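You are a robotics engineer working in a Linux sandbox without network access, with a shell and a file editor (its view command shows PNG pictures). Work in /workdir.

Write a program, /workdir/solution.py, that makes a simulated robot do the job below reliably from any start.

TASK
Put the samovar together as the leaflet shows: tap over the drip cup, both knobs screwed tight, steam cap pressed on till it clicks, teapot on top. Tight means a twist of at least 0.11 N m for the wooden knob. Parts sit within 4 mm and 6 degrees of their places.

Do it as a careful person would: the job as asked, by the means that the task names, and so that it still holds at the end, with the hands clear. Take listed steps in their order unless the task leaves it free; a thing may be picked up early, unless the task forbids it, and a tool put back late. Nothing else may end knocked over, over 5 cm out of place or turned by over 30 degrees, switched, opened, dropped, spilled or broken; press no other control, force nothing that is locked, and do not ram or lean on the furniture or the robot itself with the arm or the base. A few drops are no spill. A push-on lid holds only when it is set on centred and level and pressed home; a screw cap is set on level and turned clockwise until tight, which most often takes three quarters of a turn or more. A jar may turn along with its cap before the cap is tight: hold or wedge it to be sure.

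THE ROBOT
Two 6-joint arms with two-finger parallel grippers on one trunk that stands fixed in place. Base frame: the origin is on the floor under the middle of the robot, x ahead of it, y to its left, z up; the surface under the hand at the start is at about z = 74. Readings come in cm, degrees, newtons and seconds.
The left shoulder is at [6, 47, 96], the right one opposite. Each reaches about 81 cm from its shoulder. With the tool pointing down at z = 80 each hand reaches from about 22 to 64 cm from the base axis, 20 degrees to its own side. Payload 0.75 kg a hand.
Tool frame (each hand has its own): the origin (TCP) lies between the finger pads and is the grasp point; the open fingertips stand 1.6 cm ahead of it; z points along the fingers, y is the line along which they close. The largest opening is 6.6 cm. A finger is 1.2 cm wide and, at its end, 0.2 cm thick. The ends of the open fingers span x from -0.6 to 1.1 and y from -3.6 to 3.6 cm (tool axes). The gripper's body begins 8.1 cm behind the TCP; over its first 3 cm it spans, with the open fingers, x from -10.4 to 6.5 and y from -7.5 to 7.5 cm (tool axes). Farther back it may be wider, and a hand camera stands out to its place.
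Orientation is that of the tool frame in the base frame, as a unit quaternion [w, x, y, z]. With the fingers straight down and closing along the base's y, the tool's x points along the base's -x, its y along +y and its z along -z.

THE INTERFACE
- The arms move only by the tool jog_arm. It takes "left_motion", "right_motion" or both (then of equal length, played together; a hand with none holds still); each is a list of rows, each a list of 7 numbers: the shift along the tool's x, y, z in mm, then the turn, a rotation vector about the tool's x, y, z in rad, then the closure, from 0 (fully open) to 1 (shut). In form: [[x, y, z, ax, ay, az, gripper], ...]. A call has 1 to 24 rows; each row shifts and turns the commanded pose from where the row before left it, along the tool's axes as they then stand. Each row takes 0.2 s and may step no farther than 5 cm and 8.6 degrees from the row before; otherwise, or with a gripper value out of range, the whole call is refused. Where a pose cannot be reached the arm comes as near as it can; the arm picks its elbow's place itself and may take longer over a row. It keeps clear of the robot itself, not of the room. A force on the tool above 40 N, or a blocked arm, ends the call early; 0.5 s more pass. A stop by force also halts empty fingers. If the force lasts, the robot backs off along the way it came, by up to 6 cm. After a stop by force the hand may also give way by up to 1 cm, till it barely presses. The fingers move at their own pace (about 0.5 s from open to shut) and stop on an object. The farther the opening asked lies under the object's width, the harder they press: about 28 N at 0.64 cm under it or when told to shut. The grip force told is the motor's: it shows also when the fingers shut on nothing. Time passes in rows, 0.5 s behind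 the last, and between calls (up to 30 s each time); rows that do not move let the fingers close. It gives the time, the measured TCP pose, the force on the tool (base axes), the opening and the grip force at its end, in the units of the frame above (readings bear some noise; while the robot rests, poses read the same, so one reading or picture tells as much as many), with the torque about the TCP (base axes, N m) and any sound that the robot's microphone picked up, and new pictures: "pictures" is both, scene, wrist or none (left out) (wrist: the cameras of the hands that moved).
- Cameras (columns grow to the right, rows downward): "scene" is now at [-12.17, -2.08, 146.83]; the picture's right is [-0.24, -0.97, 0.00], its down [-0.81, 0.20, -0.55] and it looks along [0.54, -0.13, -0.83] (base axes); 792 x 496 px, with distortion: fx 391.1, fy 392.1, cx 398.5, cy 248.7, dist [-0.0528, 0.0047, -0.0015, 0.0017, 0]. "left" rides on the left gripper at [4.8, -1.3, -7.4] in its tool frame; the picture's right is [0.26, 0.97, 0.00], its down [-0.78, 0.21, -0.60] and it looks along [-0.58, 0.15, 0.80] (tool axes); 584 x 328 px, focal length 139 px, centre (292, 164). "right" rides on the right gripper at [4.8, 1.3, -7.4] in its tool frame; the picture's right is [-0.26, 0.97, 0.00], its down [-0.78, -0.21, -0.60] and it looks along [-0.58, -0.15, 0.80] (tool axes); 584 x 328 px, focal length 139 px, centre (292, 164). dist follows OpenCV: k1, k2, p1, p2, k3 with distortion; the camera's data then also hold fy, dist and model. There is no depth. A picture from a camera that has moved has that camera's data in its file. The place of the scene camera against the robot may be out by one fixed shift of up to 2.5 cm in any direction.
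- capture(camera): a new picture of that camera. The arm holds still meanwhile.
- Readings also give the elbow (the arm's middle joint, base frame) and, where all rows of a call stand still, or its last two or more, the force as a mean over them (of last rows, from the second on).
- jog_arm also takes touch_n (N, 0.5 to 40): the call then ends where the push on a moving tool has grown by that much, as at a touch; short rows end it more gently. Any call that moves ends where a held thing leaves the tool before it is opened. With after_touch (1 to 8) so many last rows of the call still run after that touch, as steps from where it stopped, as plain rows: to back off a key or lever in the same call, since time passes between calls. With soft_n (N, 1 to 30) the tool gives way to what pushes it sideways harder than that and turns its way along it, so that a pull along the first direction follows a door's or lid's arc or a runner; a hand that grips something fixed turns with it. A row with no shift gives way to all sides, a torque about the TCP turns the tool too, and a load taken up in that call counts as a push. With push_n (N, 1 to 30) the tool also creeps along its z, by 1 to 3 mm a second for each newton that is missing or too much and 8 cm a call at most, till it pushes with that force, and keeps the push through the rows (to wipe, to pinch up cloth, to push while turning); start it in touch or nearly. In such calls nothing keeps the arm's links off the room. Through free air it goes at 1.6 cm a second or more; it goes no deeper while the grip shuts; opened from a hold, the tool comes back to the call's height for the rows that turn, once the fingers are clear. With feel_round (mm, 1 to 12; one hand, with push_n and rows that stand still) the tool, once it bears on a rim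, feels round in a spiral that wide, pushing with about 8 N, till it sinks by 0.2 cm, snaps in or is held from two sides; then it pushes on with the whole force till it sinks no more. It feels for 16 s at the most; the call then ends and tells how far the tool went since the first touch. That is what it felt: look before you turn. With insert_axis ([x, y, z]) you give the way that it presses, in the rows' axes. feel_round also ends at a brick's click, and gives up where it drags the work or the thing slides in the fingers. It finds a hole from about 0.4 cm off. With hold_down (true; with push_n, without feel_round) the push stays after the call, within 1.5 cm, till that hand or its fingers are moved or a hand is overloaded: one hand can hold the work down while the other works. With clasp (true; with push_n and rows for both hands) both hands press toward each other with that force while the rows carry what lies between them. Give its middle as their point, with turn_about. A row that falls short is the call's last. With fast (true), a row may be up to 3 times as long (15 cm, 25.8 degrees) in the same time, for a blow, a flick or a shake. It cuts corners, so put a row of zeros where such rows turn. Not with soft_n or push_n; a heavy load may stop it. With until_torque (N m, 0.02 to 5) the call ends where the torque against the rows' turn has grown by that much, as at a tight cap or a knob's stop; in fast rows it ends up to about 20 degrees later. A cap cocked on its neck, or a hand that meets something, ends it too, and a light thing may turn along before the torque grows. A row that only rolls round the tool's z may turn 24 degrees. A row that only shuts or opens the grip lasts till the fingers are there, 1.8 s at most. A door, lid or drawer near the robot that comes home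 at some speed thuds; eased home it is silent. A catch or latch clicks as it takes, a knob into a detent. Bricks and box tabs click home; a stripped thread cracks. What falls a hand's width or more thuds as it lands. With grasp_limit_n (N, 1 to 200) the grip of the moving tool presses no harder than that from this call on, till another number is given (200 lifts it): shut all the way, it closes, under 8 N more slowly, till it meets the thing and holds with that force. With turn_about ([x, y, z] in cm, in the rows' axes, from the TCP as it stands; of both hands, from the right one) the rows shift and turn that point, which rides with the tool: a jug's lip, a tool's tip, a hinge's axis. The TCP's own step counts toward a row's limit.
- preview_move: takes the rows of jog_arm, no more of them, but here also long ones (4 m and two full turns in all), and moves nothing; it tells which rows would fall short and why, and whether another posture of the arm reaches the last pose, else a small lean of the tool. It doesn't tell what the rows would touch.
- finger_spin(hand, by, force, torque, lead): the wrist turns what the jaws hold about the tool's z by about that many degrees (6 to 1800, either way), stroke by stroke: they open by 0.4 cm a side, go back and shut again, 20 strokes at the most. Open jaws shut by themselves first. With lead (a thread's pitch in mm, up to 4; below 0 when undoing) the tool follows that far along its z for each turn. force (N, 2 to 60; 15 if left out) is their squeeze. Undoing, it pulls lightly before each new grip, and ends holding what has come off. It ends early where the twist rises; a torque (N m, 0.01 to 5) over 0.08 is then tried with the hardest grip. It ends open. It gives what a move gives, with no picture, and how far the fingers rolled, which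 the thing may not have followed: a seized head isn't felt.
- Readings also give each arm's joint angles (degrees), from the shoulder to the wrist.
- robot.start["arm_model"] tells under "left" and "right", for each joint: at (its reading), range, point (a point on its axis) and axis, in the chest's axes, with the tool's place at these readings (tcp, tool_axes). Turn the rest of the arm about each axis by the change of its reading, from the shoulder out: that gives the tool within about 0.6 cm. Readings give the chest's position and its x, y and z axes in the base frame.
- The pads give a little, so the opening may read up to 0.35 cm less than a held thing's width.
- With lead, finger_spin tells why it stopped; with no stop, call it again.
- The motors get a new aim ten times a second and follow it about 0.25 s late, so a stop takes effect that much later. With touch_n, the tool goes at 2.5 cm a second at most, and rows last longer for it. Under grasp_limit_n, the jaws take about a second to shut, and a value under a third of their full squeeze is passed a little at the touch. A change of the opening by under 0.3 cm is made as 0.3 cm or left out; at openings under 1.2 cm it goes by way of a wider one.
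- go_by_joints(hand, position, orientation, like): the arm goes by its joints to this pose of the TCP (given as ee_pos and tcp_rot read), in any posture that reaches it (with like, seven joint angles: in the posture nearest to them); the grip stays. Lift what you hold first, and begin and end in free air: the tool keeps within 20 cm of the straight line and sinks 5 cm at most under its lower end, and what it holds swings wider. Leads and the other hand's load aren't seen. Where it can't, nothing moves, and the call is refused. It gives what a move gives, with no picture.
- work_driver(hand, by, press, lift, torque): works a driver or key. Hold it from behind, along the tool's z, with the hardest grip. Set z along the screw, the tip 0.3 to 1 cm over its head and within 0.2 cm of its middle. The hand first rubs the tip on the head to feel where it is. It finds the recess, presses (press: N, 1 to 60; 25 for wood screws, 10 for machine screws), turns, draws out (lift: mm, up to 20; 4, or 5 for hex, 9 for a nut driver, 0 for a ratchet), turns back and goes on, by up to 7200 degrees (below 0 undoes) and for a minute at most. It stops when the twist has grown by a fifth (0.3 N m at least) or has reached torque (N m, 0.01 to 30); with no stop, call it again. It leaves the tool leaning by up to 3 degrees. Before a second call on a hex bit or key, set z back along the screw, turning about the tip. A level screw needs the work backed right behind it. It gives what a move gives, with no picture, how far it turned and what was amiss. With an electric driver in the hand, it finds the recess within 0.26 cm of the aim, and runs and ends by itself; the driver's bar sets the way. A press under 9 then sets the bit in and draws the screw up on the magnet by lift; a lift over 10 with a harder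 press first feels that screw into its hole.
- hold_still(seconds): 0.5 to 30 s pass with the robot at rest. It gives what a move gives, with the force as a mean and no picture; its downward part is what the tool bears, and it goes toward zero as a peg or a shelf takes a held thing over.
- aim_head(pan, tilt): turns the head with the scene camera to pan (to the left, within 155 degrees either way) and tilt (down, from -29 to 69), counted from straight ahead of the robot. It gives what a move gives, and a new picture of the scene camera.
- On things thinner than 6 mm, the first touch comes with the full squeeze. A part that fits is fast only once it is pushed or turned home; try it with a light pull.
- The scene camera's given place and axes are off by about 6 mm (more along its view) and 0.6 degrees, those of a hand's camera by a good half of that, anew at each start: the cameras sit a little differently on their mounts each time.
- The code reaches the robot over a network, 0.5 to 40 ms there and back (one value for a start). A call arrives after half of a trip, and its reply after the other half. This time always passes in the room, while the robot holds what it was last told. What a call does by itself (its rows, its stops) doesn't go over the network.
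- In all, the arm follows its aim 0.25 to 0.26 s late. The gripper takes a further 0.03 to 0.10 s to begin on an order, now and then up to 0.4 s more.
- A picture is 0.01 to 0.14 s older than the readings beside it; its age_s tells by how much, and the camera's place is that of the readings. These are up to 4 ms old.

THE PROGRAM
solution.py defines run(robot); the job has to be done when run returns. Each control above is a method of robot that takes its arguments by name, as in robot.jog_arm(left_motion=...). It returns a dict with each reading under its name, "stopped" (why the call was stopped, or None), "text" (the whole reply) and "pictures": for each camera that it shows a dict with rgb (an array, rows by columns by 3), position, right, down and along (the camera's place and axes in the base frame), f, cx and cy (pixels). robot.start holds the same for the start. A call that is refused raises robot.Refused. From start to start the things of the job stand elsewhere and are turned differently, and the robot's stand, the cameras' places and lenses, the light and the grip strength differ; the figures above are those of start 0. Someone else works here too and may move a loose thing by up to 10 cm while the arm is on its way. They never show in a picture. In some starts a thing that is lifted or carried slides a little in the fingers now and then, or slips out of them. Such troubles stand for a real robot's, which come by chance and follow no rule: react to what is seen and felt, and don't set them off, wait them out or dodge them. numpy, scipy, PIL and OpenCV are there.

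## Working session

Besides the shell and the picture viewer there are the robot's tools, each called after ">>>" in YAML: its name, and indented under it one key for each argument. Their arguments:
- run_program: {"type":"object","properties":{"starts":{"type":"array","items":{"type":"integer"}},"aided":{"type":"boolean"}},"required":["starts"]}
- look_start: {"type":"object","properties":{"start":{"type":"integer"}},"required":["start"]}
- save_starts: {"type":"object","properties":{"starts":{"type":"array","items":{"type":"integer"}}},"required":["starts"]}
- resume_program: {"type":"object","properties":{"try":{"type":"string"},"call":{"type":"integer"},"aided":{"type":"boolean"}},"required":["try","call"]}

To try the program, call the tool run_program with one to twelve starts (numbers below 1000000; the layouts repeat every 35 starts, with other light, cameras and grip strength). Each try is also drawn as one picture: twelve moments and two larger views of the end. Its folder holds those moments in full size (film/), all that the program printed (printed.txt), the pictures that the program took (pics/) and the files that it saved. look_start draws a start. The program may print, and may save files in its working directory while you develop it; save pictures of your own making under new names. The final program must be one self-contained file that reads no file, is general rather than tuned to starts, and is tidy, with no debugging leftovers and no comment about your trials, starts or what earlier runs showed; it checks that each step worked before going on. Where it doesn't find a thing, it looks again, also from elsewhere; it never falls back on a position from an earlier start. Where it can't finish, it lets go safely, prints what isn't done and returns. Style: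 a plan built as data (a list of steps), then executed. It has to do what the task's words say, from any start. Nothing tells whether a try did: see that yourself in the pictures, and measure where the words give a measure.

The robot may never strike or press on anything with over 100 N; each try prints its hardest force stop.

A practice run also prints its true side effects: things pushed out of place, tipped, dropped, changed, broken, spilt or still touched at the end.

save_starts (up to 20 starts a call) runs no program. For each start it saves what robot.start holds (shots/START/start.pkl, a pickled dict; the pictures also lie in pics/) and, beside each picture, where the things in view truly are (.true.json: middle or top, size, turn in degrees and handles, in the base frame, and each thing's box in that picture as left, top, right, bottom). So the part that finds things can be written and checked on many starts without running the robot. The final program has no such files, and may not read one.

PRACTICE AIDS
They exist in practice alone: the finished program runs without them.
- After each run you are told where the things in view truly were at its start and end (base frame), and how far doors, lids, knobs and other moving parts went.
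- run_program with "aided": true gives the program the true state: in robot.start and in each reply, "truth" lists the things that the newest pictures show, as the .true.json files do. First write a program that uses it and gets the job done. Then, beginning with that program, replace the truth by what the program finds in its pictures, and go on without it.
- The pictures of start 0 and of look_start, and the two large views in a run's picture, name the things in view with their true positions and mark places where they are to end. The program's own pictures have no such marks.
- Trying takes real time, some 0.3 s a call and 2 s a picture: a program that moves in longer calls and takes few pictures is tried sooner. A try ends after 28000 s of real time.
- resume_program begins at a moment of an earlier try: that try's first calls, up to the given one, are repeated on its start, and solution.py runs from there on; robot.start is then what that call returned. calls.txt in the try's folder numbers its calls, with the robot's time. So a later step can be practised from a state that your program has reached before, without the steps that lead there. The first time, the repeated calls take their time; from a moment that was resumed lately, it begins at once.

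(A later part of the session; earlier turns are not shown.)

```bash
cd /workdir/dev; cat src/88_approach.py src/95_job.py; cat main.py build.sh
```

```text
# ---------------------------------------------------------------- approach

POKES = np.array([(0, 0)] * 2 + [turn(Z, angle)[:2, 0] * .27 for angle in (0, 180, 60, 240, 120, 300)]
                 + [turn(Z, angle)[:2, 0] * .48 for angle in range(30, 390, 60)])
THREAD, PITCH = .6, .1  # cm that a knob goes down while it is screwed on, and in one turn
SUNK = .11  # cm by which a knob on its stud lies lower than on the stud's tip


class Approach:
    """A held part on its way down into a seat that is depth deep, at a place in the frame of what it goes onto."""

    def __init__(self, rig, hand, name, onto, place, depth):
        self.rig, self.belief, self.arm = rig, rig.belief, rig.arms[hand]
        self.name, self.onto, self.place, self.depth = name, onto, place, depth

    @property
    def goal(self):
        return self.belief.pose(self.onto) @ self.place

    @property
    def height(self):
        return self.belief.pose(self.name)[2, 3] - self.goal[2, 3]

    def tool(self, height, aside=(0, 0)):
        """The tool's pose that has the part so high over its goal."""
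        return shift(aside, height) @ self.goal @ inv(self.belief.offsets[self.name])

    def settle(self, tool, across, up):
        self.arm.settle(tool, self.belief.offsets[self.name][:3, 3], across, up)
        say('  settled', between(self.goal, self.belief.pose(self.name)) * [1, 1, 1, 57, 57, 57], true_gap(self.rig, self.name))  #dev

    def watch(self, creep):
        """Look; on the way to a seat, insist that both the part and the foot are where they are believed."""
        shows = self.rig.watch(self.arm.hand, self.name, creep)
        if self.onto and not shows:
            raise Trouble(f'the {self.name} does not hang as it was taken')
        if self.onto and self.rig.foot_astray():
            raise Trouble('the foot has moved')

    def hover(self):
        self.arm.glide(self.tool(self.depth + 1))
        self.watch(.03)

    def aim(self, aside=(0, 0), across=.07):
        """Come to where a dip leads to the seat's mouth, or so far aside from it."""
        start = self.arm.before_dip(self.tool(self.depth - .12, aside), .62)
        self.arm.glide(start)
        self.settle(start, across, .2)

    def poke(self, aside):
        """Let the part down till it is just inside the seat, or on its rim."""
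        self.aim(aside)
        self.arm.dip(self.height - self.depth + .5)
        say('  poke', aside, between(self.goal, self.belief.pose(self.name)) * [1, 1, 1, 57, 57, 57], true_gap(self.rig, self.name))  #dev

    def find_mouth(self):
        """Poke round about till the part sinks past the rim; returns how far aside that was."""
        for count, aside in enumerate(POKES):
            if count % 3 == 0:
                self.hover()
            self.poke(aside)
            say(f'  sunk {self.depth - self.height:.2f}')  #dev
            if self.depth - self.height > min(.33, .55 * self.depth):
                return aside
        raise Trouble(f'the {self.name} does not go in')

    def insert(self):
        """Lower the part till it is nearly home; a ledge on the way is taken as a second mouth."""
        for _ in range(2):
            aside = self.find_mouth()
            for _ in range(int(2.5 * self.depth)):
                if self.height > .85:
                    self.arm.glide(self.tool(max(self.height - .7, .5), aside), free=False)
            if self.height < 1:
                return
            self.depth = self.height
        raise Trouble(f'the {self.name} sticks')

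    def set_down(self, height, centred):
        """Bring the part to so high over its goal; where its seat will not centre it, the arm has to."""
        if self.depth:
            self.insert()
        else:
            self.hover()
            self.aim(across=.3)
        if self.onto and PARTS[self.name].shape.radius > SMALL:
            self.watch(.03)
            if lean(inv(self.goal) @ self.belief.pose(self.name)) > 6 or self.height > 1.2:
                raise Trouble(f'the {self.name} has caught on its seat')
        if centred:
            self.settle(self.tool(height), .07, .1)
        else:
            self.arm.dip(self.height - height, resistance=3)

    def hooked(self):
        """Whether the lid comes along when the knob is lifted a little; if so, both are set down again."""
        lid, down = self.belief.pose(self.onto), self.arm.tool
        self.arm.glide(raised(down, .9), free=False)
        picture = self.rig.picture(self.arm.hand)
        lifted = refine(picture, LID, raised(lid, .2), lid, spread(.2, .4, 3, 2), self.rig.things([self.onto]))[0]
        say('  hooked?', ((lifted - lid) @ self.place)[2, 3], self.arm.tool[2, 3] - down[2, 3], true_gap(self.rig, self.onto))  #dev
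        if ((lifted - lid) @ self.place)[2, 3] < .35:
            return False
        self.arm.glide(raised(down, -.1), free=False)
        return True

    def catch_thread(self):
        """Set a knob on its stud. It is on if it sinks deeper than it did beside the hole, or if it holds the lid."""
        self.hover()
        sideways, outward = unit(self.arm.tool[:2, 1]), self.goal[:2, 3] - self.belief.pose(self.onto)[:2, 3]
        self.poke(np.copysign(.6, sideways @ outward) * sideways)
        self.belief.gauge(self.name, self.onto, self.belief.pose(self.name)[:3, 3], Z, self.depth - self.height, .02)
        on_tip = self.arm.joints
        for aside in POKES:
            if self.hooked():
                return
            self.hover()
            self.poke(aside)
            say(f'  sunk {self.belief.tool(self.arm.hand, on_tip)[0][2, 3] - self.arm.tool[2, 3]:.2f}')  #dev
            if self.belief.tool(self.arm.hand, on_tip)[0][2, 3] - self.arm.tool[2, 3] > SUNK:
                return
        raise Trouble(f'the {self.name} does not find its stud')
# ---------------------------------------------------------------- the job

TRIES = 10
ELBOW_ROOM = Shape(20, [], [(0, 0, 13, 0, 20)])


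class Builder(Worker):
    """Carries out the steps of the plan."""

    def unblock(self, name, plan, keep_clear, depth):
        """Move aside a part that leaves plan no room for this one. False: there is none."""
        other = self.blocker(name, plan) if depth < 2 else None
        if other:
            self.stage(other, keep_clear + [(ELBOW_ROOM, shift(self.belief.pose(name)[:2, 3], TABLE))], depth + 1)
        return bool(other)

    def stage(self, name, keep_clear, depth=0, insist=True):
        """Move a part till it can be taken straight to its seat when its turn comes; returns that last leg."""
        def plan(without=()):
            return self.next_leg(name, without, keep_clear)

        for _ in range(6):
            leg = plan()
            if leg.final or np.isinf(leg.cost) and not insist:
                return leg
            if np.isfinite(leg.cost):
                self.carry(name, leg)
            elif not np.allclose(self.lifting_place(name), self.belief.pose(name)):
                self.slide(name, self.lifting_place(name), keep_clear, depth)
            elif not self.unblock(name, plan, keep_clear, depth):
                break
        raise Trouble(f'no way leads the {name} to its seat')

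    def stage_all(self, name, path, keep_clear):
        """Clear a part's path, and make sure that it will put no other part out of reach."""
        for other in self.loose():
            pose = self.belief.pose(other)
            if other not in (name, 'foot'):
                in_the_way = gaps_to(name, path, [(PARTS[other].shape, pose)]).min() < 1.2
                self.stage(other, keep_clear, insist=in_the_way or name != 'foot')

    def slide(self, name, goal, keep_clear=(), depth=0):
        def plan(without=()):
            return self.slide_leg(name, goal, without)

        path = slid(self.belief.pose(name), goal, np.linspace(0, 1, 16))
        keep_clear = list(keep_clear) + [(PARTS[name].shape, pose) for pose in path]
        if depth == 0:
            self.stage_all(name, path, keep_clear)
        for _ in range(4):
            leg = plan()
            if np.isfinite(leg.cost):
                say('SLIDE', name, leg.hand, f'cost {leg.cost:.1f}', leg.final, self.belief.pose(name)[:3, 3], f'yaw {heading(self.belief.pose(name)[:3, 0]):.0f} ->', leg.goal[:3, 3], f'yaw {heading(leg.goal[:3, 0]):.0f} tilt {180 - lean(leg.goal @ leg.grip):.0f}')  #dev
                return self.drag(name, leg)
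            if not self.unblock(name, plan, keep_clear, depth):
                break
        raise Trouble(f'no room to take hold of the {name}')

    def set_up(self, name):
        """Slide the foot till it stands where both hands can build on it."""
        for _ in range(7):
            if not self.choose_site():
                return self.done.append(name)
            self.slide(name, self.site)
        raise Trouble(f'the {name} does not follow')

    def bring(self, name):
        if name in self.twins and PARTS[name].turns == ONE_WAY:
            self.overlook()
        if name == 'urn':
            self.stage_all(name, self.seat(name)[None], [])
        on_its_stud = STEPS[name].finish == 'screw' and self.belief.parents[name] == STEPS[name].onto
        (self.screw_on if on_its_stud else self.carry)(name, self.stage(name, []))

    def seated(self, name, strictness):
        """Whether a part is down on its seat, however it is turned."""
        step = STEPS[name]
        if self.belief.parents[name] != step.onto or step.finish in ('screw', 'press'):
            return name in self.fastened
        unsure = PARTS[name].turns == ONE_WAY and self.belief.turn_doubt(name, step.onto) > 1.3
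        say('  yaw doubt', name, self.belief.turn_doubt(name, step.onto))  #dev
        if step.finish == 'centre' or unsure:
            self.overlook()
        offset = inv(self.seat(name)) @ self.belief.pose(name)
        say('  misfit', name, between(np.eye(4), offset) * [1, 1, 1, 57, 57, 57], true_gap(self, name))  #dev
        room = .4 * max(strictness, .7) if step.finish == 'centre' else 1.2
        if (offset[2, 3] > .45 or lean(offset) > 4.5 or norm(offset[:2, 3]) > room) and not self.belief.riders(name):
            return False
        self.rest_on_seat(name)
        return True

    def turned(self, name):
        """A part's turn against the samovar, whose heading lies between those of its foot and its urn."""
        part, urn = (turn_from(self.belief.pose('foot'), self.belief.pose(each)) for each in (name, 'urn'))
        return part - .67 * urn * ('urn' in self.done)

    def askew(self, name):
        """By how many degrees a seated part is turned from how it ought to be."""
        turns = PARTS[name].turns
        return 0 if turns == ANY_TURN else min(wrap(self.turned(name) - np.array(turns)), key=abs)

    def put(self, name):
        """Bring a part to its seat, and set it right there, to within a share of what the task allows. False: it was so."""
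        self.done = [other for other in self.done if other != name]
        for count, strictness in enumerate((.5, .5, .65, .8, 1)):
            if not self.seated(name, strictness):
                self.bring(name)
            elif abs(self.askew(name)) > 6 * strictness:
                self.slide(name, self.belief.pose(name) @ turn(Z, -self.askew(name)), depth=2)
            else:
                if PARTS[name].turns == ANY_TURN:
                    self.belief.offsets[name] = self.belief.offsets[name] @ turn(Z, -self.turned(name))
                self.done.append(name)
                return count > 0
        raise Trouble(f'the {name} does not sit well')

    def do(self, step):
        if self.missing():
            self.survey()
        if self.foot_astray():
            self.done.remove('foot')
        if 'foot' not in self.done:
            self.set_up('foot')
        if step.onto:
            self.put(step.part)
        for _ in range(4):
            if not any([self.put(name) for name in step.disturbs]):
                return
        raise Trouble('setting one part right keeps turning another')

    def attempt(self, step):
        """Carry out a step, mending what goes wrong on the way. False: it can't be done."""
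        for tries in range(TRIES):
            try:
                if tries:
                    self.recover()
                if tries % 3 == 2:
                    self.overlook()
                checkpoint(self, step)  #dev
                self.do(step)
                return True
            except Trouble as trouble:
                say('TROUBLE', trouble)  #dev
                print(f'{step.part}: {trouble}')
        return False

    def withdraw(self):
        """End with both hands empty and parked; what can't be put aside is lowered till it touches, and let go."""
        for tries in range(TRIES):
            try:
                if self.held and tries > 2:
                    (name, leg), self.held = self.held, None
                    self.arms[leg.hand].dip(self.belief.pose(name)[2, 3] - TABLE)
                self.recover()
                for hand in HANDS:
                    self.park(hand)
                return
            except Trouble as trouble:
                print(f'withdrawing: {trouble}')


def run(robot):
    builder = Builder(robot)
    builder.wake()
    for step in PLAN:
        if not builder.attempt(step):
            break
    builder.withdraw()
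    undone = builder.loose()
    print('Not done: ' + ', '.join(undone) if undone else 'The samovar is put together.')
_run=run
def run(robot):
    try:
        if globals().get('CK'):
            w,part=restore(robot,CK)
            for step in PLAN[list(STEPS).index(part):list(STEPS).index(globals().get('LAST','teapot lid'))+1]:
                if not w.attempt(step): break
            w.withdraw()
        else:
            if globals().get('LAST'): del PLAN[list(STEPS).index(LAST)+1:]
            _run(robot)
    except Exception as e:
        say(traceback.format_exc());print('ERR',repr(e))
    dump()
#!/bin/bash
# dev build: all modules + hooks + optional experiment file
cd /workdir/dev
{ for f in src/*.py; do cat $f; echo; echo; done; cat devhooks.py; [ -n "$1" ] && cat "$@"; } > /workdir/solution.py
python3 -c "import ast;ast.parse(open('/workdir/solution.py').read())"
```

```bash
cd /workdir/dev; cat src/70_arm.py src/75_grips.py src/78_plan.py src/60_belief.py
```

```text
# ---------------------------------------------------------------- arm

SAG = np.array([0, -.1, -.5, -.1, .17, 0])  # degrees by which each joint rests off its aim
FRICTION = np.array([.15, .23, .3, .2, .15, .2])  # degrees by which it trails its aim
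SAG_PER_TORQUE = np.array([0, .19, .29, .5, .3, 0])
FRICTION_PER_TORQUE = np.array([0, .09, .02, 0, 0, 0])
HEAVY = 4.5  # N of load from which the arm goes slowly, and bears no more while it slides a thing
BEARING = 14.  # N of upward force that tell of a touch, whatever the friction
JUMP = np.array([.07, .1, .12, .16, .14, .12])  # scatter of the place where a joint sticks again


class Trouble(Exception):
    """Something went wrong that a new try may mend."""


class Arm:
    """Moves one arm, making up for the sag and the friction of its joints."""

    def __init__(self, hand, call, belief):
        self.hand, self.call, self.belief = hand, call, belief
        self.closure = self.load = self.upthrust = 0.
        self.lose_aim()

    @property
    def joints(self):
        return self.belief.joints[self.hand]

    @property
    def tool(self):
        return self.belief.pose(self.hand)

    def aims_for(self, wanted, ways=0):
        """The aims that bring the joints to these readings from the sides given, or hold them there."""
        strain = torques(self.hand, wanted, self.load)
        friction = np.diff(self.lags, axis=0)[0] / 2 + FRICTION_PER_TORQUE * abs(strain)
        return wanted - self.lags.mean(0) - SAG_PER_TORQUE * strain + ways * friction

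    def lose_aim(self):
        """After a stop the commanded pose is known only roughly, and the lags learnt on the way may be wrong."""
        self.aim, self.adrift = self.joints, True
        self.lags = np.array([SAG - FRICTION, SAG + FRICTION])

    def jump(self, joints):
        """Command these joints outright; only for free air."""
        tool = chain(self.hand, joints)[-1]
        self.call('go_by_joints', hand=self.hand, position=tool[:3, 3].tolist(),
                  orientation=np.roll(Rotation.from_matrix(tool[:3, :3]).as_quat(), 1).tolist(),
                  like=np.insert(joints * READING_SIGNS[self.hand], 2, 0).tolist())
        self.aim, self.adrift = joints, False

    def send(self, aims, **options):
        """Play one row for each set of joint aims, or several where that is too far for one."""
        aims = np.vstack([self.aim, np.clip(aims, *END_STOPS)])
        counts = 1 + (row_counts(self.hand, aims) / 1.2 * np.diff(aims, axis=0)[:, :5].any(1)).astype(int)
        aims = np.vstack([np.linspace(start, end, count + 1)[1:] for start, end, count in zip(aims, aims[1:], counts)])
        for piece in np.array_split(aims, np.ceil(len(aims) / 24)):
            tools = chain(self.hand, np.vstack([self.aim, piece]))[-1]
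            steps = inv(tools[:-1]) @ tools[1:]
            rows = np.c_[steps[:, :3, 3] * 10, Rotation.from_matrix(steps[:, :3, :3]).as_rotvec(), [self.closure] * len(steps)]
            reply = self.call('jog_arm', **{self.hand + '_motion': rows.tolist()}, **options)
            self.aim, self.upthrust = piece[-1], reply.get(self.hand + '_mean force', reply[self.hand + '_contact_force'])[2]
            if reply['stopped'] or 'out of reach' in reply['text']:
                self.lose_aim()
                raise Trouble(f"the {self.hand} arm was stopped: {reply['stopped'] or 'out of reach'}")
        return reply

    def follow(self, wanted, moving=None, free=True):
        """Pass through these joint readings, a row each. In free air the lags are learnt from the outcome."""
        steps = np.diff(np.vstack([self.joints, wanted]), axis=0)
        way = abs(steps).sum(0)
        ways = np.sign(steps) * (way > .1 if moving is None else moving)
        aims = self.aims_for(wanted, ways)
        self.send(np.vstack([aims, aims[-1]]))
        if free:
            miss = np.clip(self.joints - wanted[-1], -2, 2) * .7
            self.lags += miss * np.array([ways[-1] > 0, ways[-1] < 0]) + miss * (way > 3) * np.array([ways[-1] < 0, ways[-1] > 0])
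            band = np.clip(np.diff(self.lags, axis=0)[0] / 2, .3 * FRICTION, 2 * FRICTION + .3)
            self.lags = np.where(ways[-1] > 0, self.lags[0] + band, self.lags[1] - band) + np.array([-band, band])

    def travel(self, stretches):
        """Pass along rows of joint readings, easing in and out of each."""
        if self.adrift:
            self.jump(self.aim)
        for stretch in stretches:
            gone = np.r_[0, row_counts(self.hand, stretch).cumsum()]
            rows = int(gone[-1] * (3 if self.load > HEAVY else 1.5)) + 2
            pieces = rows // 24 + 1
            for piece in range(pieces):
                marks = gone[-1] * (piece + eased(min(rows // pieces + 1, 23))) / pieces
                self.follow(np.array([np.interp(marks, gone, angles) for angles in stretch.T]).T)

    def glide(self, tool, pace=.8, free=True):
        """Go straight to a true pose nearby, by about pace cm a row."""
        start, step = self.tool, between(self.tool, tool)
        rows = min(int(max(norm(step[:3]), 15 * norm(step[3:])) / pace) + 1, 23)
        wanted = np.array([self.belief.readings_for(self.hand, nudge(start, step * share)) for share in eased(rows)])
        if abs(np.diff(np.vstack([self.joints, wanted]), axis=0)).max() > 12:
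            raise Trouble('a straight move would swing the arm')
        self.follow(wanted, free=free)

    def settle(self, tool, point=(0, 0, 0), across=.08, up=.15, tries=12):
        """Inch on till a point of the tool's frame lies where this pose puts it, stirring few joints each time."""
        weights = 1 / np.r_[across, across, up, np.radians([.7] * 3)]
        for _ in range(tries):
            miss = between(self.tool @ shift(point), tool @ shift(point)) * weights
            if max(norm(miss[:2]), abs(miss[2]), norm(miss[3:])) < 1 or self.upthrust > BEARING:
                return
            slopes = self.belief.slopes(self.hand, (self.tool @ shift(point))[:3, 3])
            slopes = slopes[:, self.belief.slots[self.hand]][:, LASTING] * weights[:, None]
            choices = []
            for moving in np.array(list(itertools.product((0, 1), repeat=6))[1:]):
                used = slopes * moving
                change = np.linalg.solve(used.T @ used + .3 * np.eye(6), used.T @ miss)
                choices.append((norm(used @ change - miss) ** 2 + .5 * norm(used * JUMP) ** 2, change, moving))
            _, change, moving = min(choices, key=lambda choice: choice[0])
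            before = self.joints  #dev
            self.follow(self.joints[None] + change, moving)
            say('      inch', miss / weights * [1, 1, 1, 57, 57, 57], 'want', change, 'got', self.joints - before)  #dev

    def before_dip(self, tool, height):
        """The pose about so high over this one from which a dip leads to it."""
        slopes = jacobian(chain(self.hand, solve(self.hand, tool)))[:, 1]
        return nudge(tool, slopes * height / slopes[2])

    def dip(self, drop, resistance=6.):
        """Sink by the shoulder alone, which strays least. False: the hand met resistance (N) before that."""
        start, aim = self.tool[2, 3], self.aims_for(self.joints, np.eye(6)[1])
        asked, forces, behind = 0., [], []
        while start - self.tool[2, 3] < drop:
            asked += .2
            self.send(np.array([self.lowered(aim, asked)] * 3))
            forces.append(self.upthrust)
            behind.append(asked - start + self.tool[2, 3])
            say(f'      dip {asked:.1f} {start - self.tool[2, 3]:.2f} F {forces[-1]}')  #dev
            if len(forces) > 2 and forces[-1] - np.median(forces[:-2]) > resistance and behind[-1] > behind[-3] + .2 or behind[-1] > 1.6:
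                return False
        return True

    def lowered(self, aim, drop):
        """These aims with the shoulder's changed so that the tool sinks by drop."""
        return aim - np.eye(6)[1] * drop / jacobian(chain(self.hand, self.joints))[2, 1]

    def roll(self, angle, others=None, **options):
        """Turn the last joint alone; where other aims are given for the rest, these are taken up with its first few degrees."""
        if others is not None:
            self.send(np.r_[others, np.clip(angle, self.aim[5] - 6, self.aim[5] + 6)][None])
        rows = int(np.ceil(abs(angle - self.aim[5]) / 23 - 1e-6))
        if rows:
            self.send(np.linspace(self.aim, np.r_[self.aim[:5], angle], rows + 1)[1:], **options)

    def bear(self, load, joints=None):
        """Change smoothly to bearing this load, where the arm is or at the given readings."""
        self.load = load
        aim = self.aims_for(self.joints if joints is None else joints)
        rows = min(int(norm((aim - self.aim) * JOINT_SWEEP) / .7) + 1, 22)
        self.send(np.vstack([np.linspace(self.aim, aim, rows + 1)[1:], aim, aim]))

    def set_fingers(self, opening, **options):
        """Open or shut the fingers; returns the opening that they reach."""
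        self.closure = float(np.clip(1 - opening / WIDEST, 0, 1))
        return self.send(np.array([self.aim] * 3), **options)[self.hand + '_width']


def row_counts(hand, joints):
    """How many rows it takes at a good pace from each set of joint angles to the next."""
    steps = strides(chain(hand, joints)[-1])
    return np.maximum(norm(steps[:, :3], axis=1) / 3.6, norm(steps[:, 3:], axis=1) / .1)


def eased(count):
    shares = np.arange(1, count + 1) / count
    return shares * shares * (3 - 2 * shares)
# ---------------------------------------------------------------- grips

Grips = namedtuple('Grips', 'tools width opening rise load drawback')
ANY_TURN, ONE_WAY, UPRIGHT = tuple(range(0, 360, 15)), (0,), shift(0, 0, TABLE)
FLATS = ANY_TURN[1::2]  # the round parts have twelve sides, and keep their turn only in a grip on two of these
NO_LIFTING = 99.  # the load of a grip that serves only to slide or turn a part
# turns: those that leave the part as it was; rests: the ways in which it may be laid out; falls: those in which it may land
Part = namedtuple('Part', 'shape tone turns grips rests falls', defaults=[[UPRIGHT], []])


def grips(shape, places, width, opening, azimuths=ONE_WAY, tilts=(0, 10, 20, 30, 40, 48, 54), load=0., pad=PAD, drawback=0., headroom=3.5):
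    """Tool poses in a part's frame that put the pads on both sides of a place, along its y, and clear the part."""
    tilts = sorted({sign * tilt for tilt in tilts for sign in (1, -1)})
    tools = np.array([turn(Z, azimuth) @ place @ turn(Y, tilt) @ DOWN @ shift(-pad)
                      for place in places for azimuth in azimuths for tilt in tilts])
    balls = hand_balls(opening)
    tools = tools[clearance(apply(tools, balls[:, :3]), balls[:, 3], [(shape, np.eye(4))], False) > .02]
    return Grips(tools, width, opening, shape.height - places[0][2, 3] + headroom, load, drawback)


def across(shape, z, width, opening, **options):
    return grips(shape, [shift(0, 0, z)], width, opening, **options)


def on_wall(shape, radius, z, width, opening, **options):
    return grips(shape, [shift(0, radius, z), shift(0, -radius, z)], width, opening, **options)


def lying(height, axis, tilt):
    return shift(0, 0, TABLE + height) @ turn(axis, tilt)


ALL_ROUND = (0, 15, 35, 45, 55, 70, 90, 110, 125, 135, 143)
KNOB_PART = Part(KNOB, 'brown', ANY_TURN, [
    across(KNOB, 2.3, 2.5, 4.4, tilts=ALL_ROUND, pad=PAD * Z),
    grips(KNOB, [shift(0, 0, 1.8) @ turn(X, side) for side in (90, -90)], 3.6, 5.4, tilts=(0,), pad=.9 * Z)],
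    rests=[UPRIGHT, lying(1.26, Y, 92)])
KEY_PART = Part(KEY, 'brass', (0, 180), [
    across(KEY, 4.6, .54, 2.8, tilts=(0, 10, 20, 30, 40, 48, 54, 75)),
    across(KEY, 4.5, 3.2, 5., azimuths=(90,), tilts=(48, 54, 100), pad=np.array([.3, 0, 1.25]), drawback=4.)],
    falls=[lying(1.35, X, 99.5), lying(.44, Y, 75)])
CAP_PART = Part(CAP, 'brass', ANY_TURN, [across(CAP, 1.2, 1.9, 3.8, tilts=(0, 10, 20, 30, 40, 48, 54, 70, 90, 110, 135))],
                falls=[lying(.94, Y, 89), lying(1.79, Y, 135.5)])
PARTS = {
    'leaflet': Part(LEAFLET, 'white', ONE_WAY, []),
    'urn': Part(URN, 'brass', ONE_WAY, [across(URN, 15.8, 4.8, WIDEST, azimuths=FLATS, load=6.8),
                                        across(URN, 17.2, 4.8, WIDEST, azimuths=FLATS, tilts=(0, 15, 30), load=NO_LIFTING)]),
    'foot': Part(FOOT, 'brass', ONE_WAY, [on_wall(FOOT, 3.9, 5.1, .6, 2.6, azimuths=FLATS, load=3.),
                                          on_wall(FOOT, 3.9, 5.8, .6, 2.6, azimuths=FLATS, load=3., drawback=2.)]),
    'ring lid': Part(LID, 'brass', ONE_WAY, [across(LID, 2.25, 5.8, WIDEST, azimuths=FLATS, load=2., headroom=5.)]),
    'teapot': Part(TEAPOT, 'white', ONE_WAY, [across(TEAPOT, 7.8, 5.45, WIDEST, azimuths=FLATS, load=1.5)]),
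    'crown': Part(CROWN, 'brass', ANY_TURN, [on_wall(CROWN, 4.15, 4.3, .25, 2., load=.8)]),
    'key block': Part(BLOCK, 'wood', (0, 180), []),
    'grate': Part(GRATE, 'black', ANY_TURN, [across(GRATE, 1.7, 1.2, 3., load=.8)]),
    'teapot lid': Part(TEAPOT_LID, 'white', ANY_TURN, [across(TEAPOT_LID, 2.5, 1.56, 3.4)]),
    'ash pan': Part(PAN, 'steel', ANY_TURN, [across(PAN, 1.4, 1.1, 2.4, tilts=(0, 8, 16)), across(PAN, 1.3, 5.2, WIDEST)]),
    'tap key': KEY_PART,
    'first knob': KNOB_PART,
    'second knob': KNOB_PART,
    'steam cap': CAP_PART,
}
# ---------------------------------------------------------------- the plan
# Each step: a part, what it goes onto, its seat there, how deep it sinks from the first touch
# to the seat, how it is left there, and the parts that this may shift, which are checked again afterwards.

Step = namedtuple('Step', 'part onto seat depth finish disturbs', defaults=[()])
BODY = ('urn', 'tap key', 'ring lid')

PLAN = [
    Step('foot', None, (0, 0, 0), 0., 'slide'),
    Step('ash pan', 'foot', (0, 0, 2.2), 4., 'rest'),
    Step('grate', 'foot', (0, 0, 4.4), 1.8, 'rest'),
    Step('urn', 'foot', (0, 0, 5.4), .8, 'rest'),
    Step('tap key', 'urn', (*SOCKET, 4.15), 2.35, 'drop'),
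    Step('ring lid', 'urn', (0, 0, 12.4), 5., 'rest', BODY),
    Step('first knob', 'ring lid', (*STUDS[0], 1.), .8, 'screw', BODY),
    Step('second knob', 'ring lid', (*STUDS[1], 1.), .8, 'screw', BODY),
    Step('steam cap', 'ring lid', (*NIPPLE, 1.), .85, 'press', BODY),
    Step('crown', 'ring lid', (0, 0, 3.4), 2., 'rest'),
    Step('teapot', 'crown', (0, 0, 3.19), 1.3, 'centre'),
    Step('teapot lid', 'teapot', (0, 0, 7.3), .6, 'rest', ('teapot',)),
]
STEPS = {step.part: step for step in PLAN}
# ---------------------------------------------------------------- belief

# An arm's flaws: lasting and passing joint errors (degrees), give under its own weight and
# under a newton of load, and errors of its mount and links.
FLAWS = np.r_[1, 1, 1, 1.8, 1.8, 2.2, .12, .12, .12, .2, .2, .2, .1, .1, .4, .015, .02, .08, .12, .12, .12, .15, .12, .12]
LASTING, PASSING, GIVE, BUILD = slice(0, 6), slice(6, 12), slice(12, 18), slice(18, 24)


class Belief:
    """A Kalman filter over the arms' flaws and the poses of things, each of which may ride on another."""

    def __init__(self):
        self.doubt = np.zeros((0, 0))
        self.slots, self.parents, self.offsets, self.joints = {}, {}, {}, {}
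        self.flaws = {hand: np.zeros(len(FLAWS)) for hand in HANDS}
        self.loads = dict.fromkeys(HANDS, 0.)
        for hand in HANDS:
            self.reserve(hand, np.diag(FLAWS ** 2))

    def reserve(self, name, doubt):
        if name not in self.slots:
            self.slots[name] = slice(len(self.doubt), len(self.doubt) + len(doubt))
            self.doubt = np.pad(self.doubt, (0, len(doubt)))
        slot = self.slots[name]
        self.doubt[slot] = self.doubt[:, slot] = 0
        self.doubt[slot, slot] = doubt

    def enter(self, name, offset, doubt, parent=None):
        self.reserve(name, doubt)
        self.parents[name], self.offsets[name] = parent, offset

    def swap(self, name, other):
        for table in (self.slots, self.parents, self.offsets):
            table[name], table[other] = table[other], table[name]

    def riders(self, name):
        """All that rides on a thing, and on that in turn."""
        return [rider for child, parent in self.parents.items() if parent == name for rider in [child, *self.riders(child)]]

    def loosen(self, name, doubt):
        """Allow for a move of a thing, whose covariance is given in base axes."""
        axes = np.kron(np.eye(2), self.pose(self.parents[name])[:3, :3])
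        self.doubt[self.slots[name], self.slots[name]] += axes.T @ doubt @ axes

    def read(self, hand, joints):
        """Take new joint readings; the passing errors fade with the way gone."""
        way = abs(joints - self.joints.get(hand, joints))
        kept = np.exp(-(way + way.mean()) / 25)
        rows = np.arange(len(self.doubt))[self.slots[hand]][PASSING]
        self.doubt[rows] *= kept[:, None]
        self.doubt[:, rows] *= kept
        self.doubt[rows, rows] += (1 - kept ** 2) * FLAWS[PASSING] ** 2
        self.flaws[hand][PASSING] *= kept
        self.joints[hand] = joints

    def tool(self, hand, joints):
        """The true pose of the tool at these readings, and its nudge for each flaw."""
        flaws = self.flaws[hand]
        frames = chain(hand, joints + flaws[LASTING] + flaws[PASSING])
        turns, lever = jacobian(frames), frames[-1][:3, 3] - SHOULDERS[hand]
        give = (turns * -turns[2] / [1, .3, .3, 1, .15, 1])[:, [1, 2, 4]]
        give = np.hstack([give, give * self.loads[hand]])
        build = np.zeros((6, 6))
        build[:3] = np.c_[np.eye(3), np.radians(np.cross(X, lever)), frames[1][:3, 2], frames[2][:3, 2]]
        build[3, 3] = np.radians(1)
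        return nudge(frames[-1], give @ flaws[GIVE] + build @ flaws[BUILD]), np.hstack([turns, turns, give, build])

    def readings_for(self, hand, tool):
        """The joint readings at which the tool truly has this pose."""
        errors, wanted = self.flaws[hand][LASTING] + self.flaws[hand][PASSING], tool
        for _ in range(3):
            joints = solve(hand, wanted) - errors
            wanted = nudge(chain(hand, joints + errors)[-1], between(self.tool(hand, joints)[0], tool))
        return joints

    def pose(self, name):
        if name is None:
            return np.eye(4)
        if name in HANDS:
            return self.tool(name, self.joints[name])[0]
        return self.pose(self.parents[name]) @ self.offsets[name]

    def slopes(self, name, origin):
        """How the state's errors move a thing, as a nudge about origin."""
        if name is None:
            return np.zeros((6, len(self.doubt)))
        if name in HANDS:
            out, (pose, own) = self.slopes(None, origin), self.tool(name, self.joints[name])
        else:
            parent = self.pose(self.parents[name])
            out, pose = self.slopes(self.parents[name], origin), parent @ self.offsets[name]
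            own = np.kron(np.eye(2), parent[:3, :3])
        out[:, self.slots[name]] += np.vstack([own[:3] + np.cross(own[3:].T, origin - pose[:3, 3]).T, own[3:]])
        return out

    def relation(self, name, other):
        """The slopes of a thing's pose against another's, and its doubt."""
        origin = self.pose(name)[:3, 3]
        slopes = self.slopes(name, origin) - self.slopes(other, origin)
        return slopes, slopes @ self.doubt @ slopes.T

    def turn_doubt(self, name, other):
        """By how many degrees a thing's heading against another's is in doubt."""
        return np.degrees(np.sqrt(self.relation(name, other)[1][5, 5]))

    def hang(self, name, parent):
        """Let a thing ride on another from now on."""
        frame, change = self.pose(parent), np.eye(len(self.doubt))
        change[self.slots[name]] = np.kron(np.eye(2), frame[:3, :3].T) @ self.relation(name, parent)[0]
        self.doubt = change @ self.doubt @ change.T
        self.offsets[name], self.parents[name] = inv(frame) @ self.pose(name), parent

    def learn(self, name, other, information, pull):
        """Take a measurement of a thing against another, as its information and that times the nudge found."""
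        slopes, doubt = self.relation(name, other)
        gain = self.doubt @ slopes.T @ inv(np.eye(6) + information @ doubt)
        self.doubt = self.doubt - gain @ information @ slopes @ self.doubt
        self.doubt = (self.doubt + self.doubt.T) / 2
        change = gain @ pull
        for hand in HANDS:
            self.flaws[hand] += change[self.slots[hand]]
        for thing, offset in self.offsets.items():
            self.offsets[thing] = nudge(offset, change[self.slots[thing]])

    def gauge(self, name, other, point, way, by, error):
        """Take it as known, within error, that a point of a thing lies farther along a way than believed."""
        slopes = np.r_[way, np.cross(point - self.pose(name)[:3, 3], way)] / error
        self.learn(name, other, np.outer(slopes, slopes), slopes * by / error)

    def align(self, name, other, pose, error):
        """Take it as known, within error (degrees), that a thing is turned about its own axis as in this pose."""
        information = one_way(0, 0, 0, pose[:3, 2] / np.radians(error))
        self.learn(name, other, information, information @ between(self.pose(name), pose))

    def pin(self, name, other, pose, doubt):
        """Take it as known, within doubt, that a thing has this pose while the other is where it is believed."""
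        self.learn(name, other, inv(doubt), inv(doubt) @ between(self.pose(name), pose))
```

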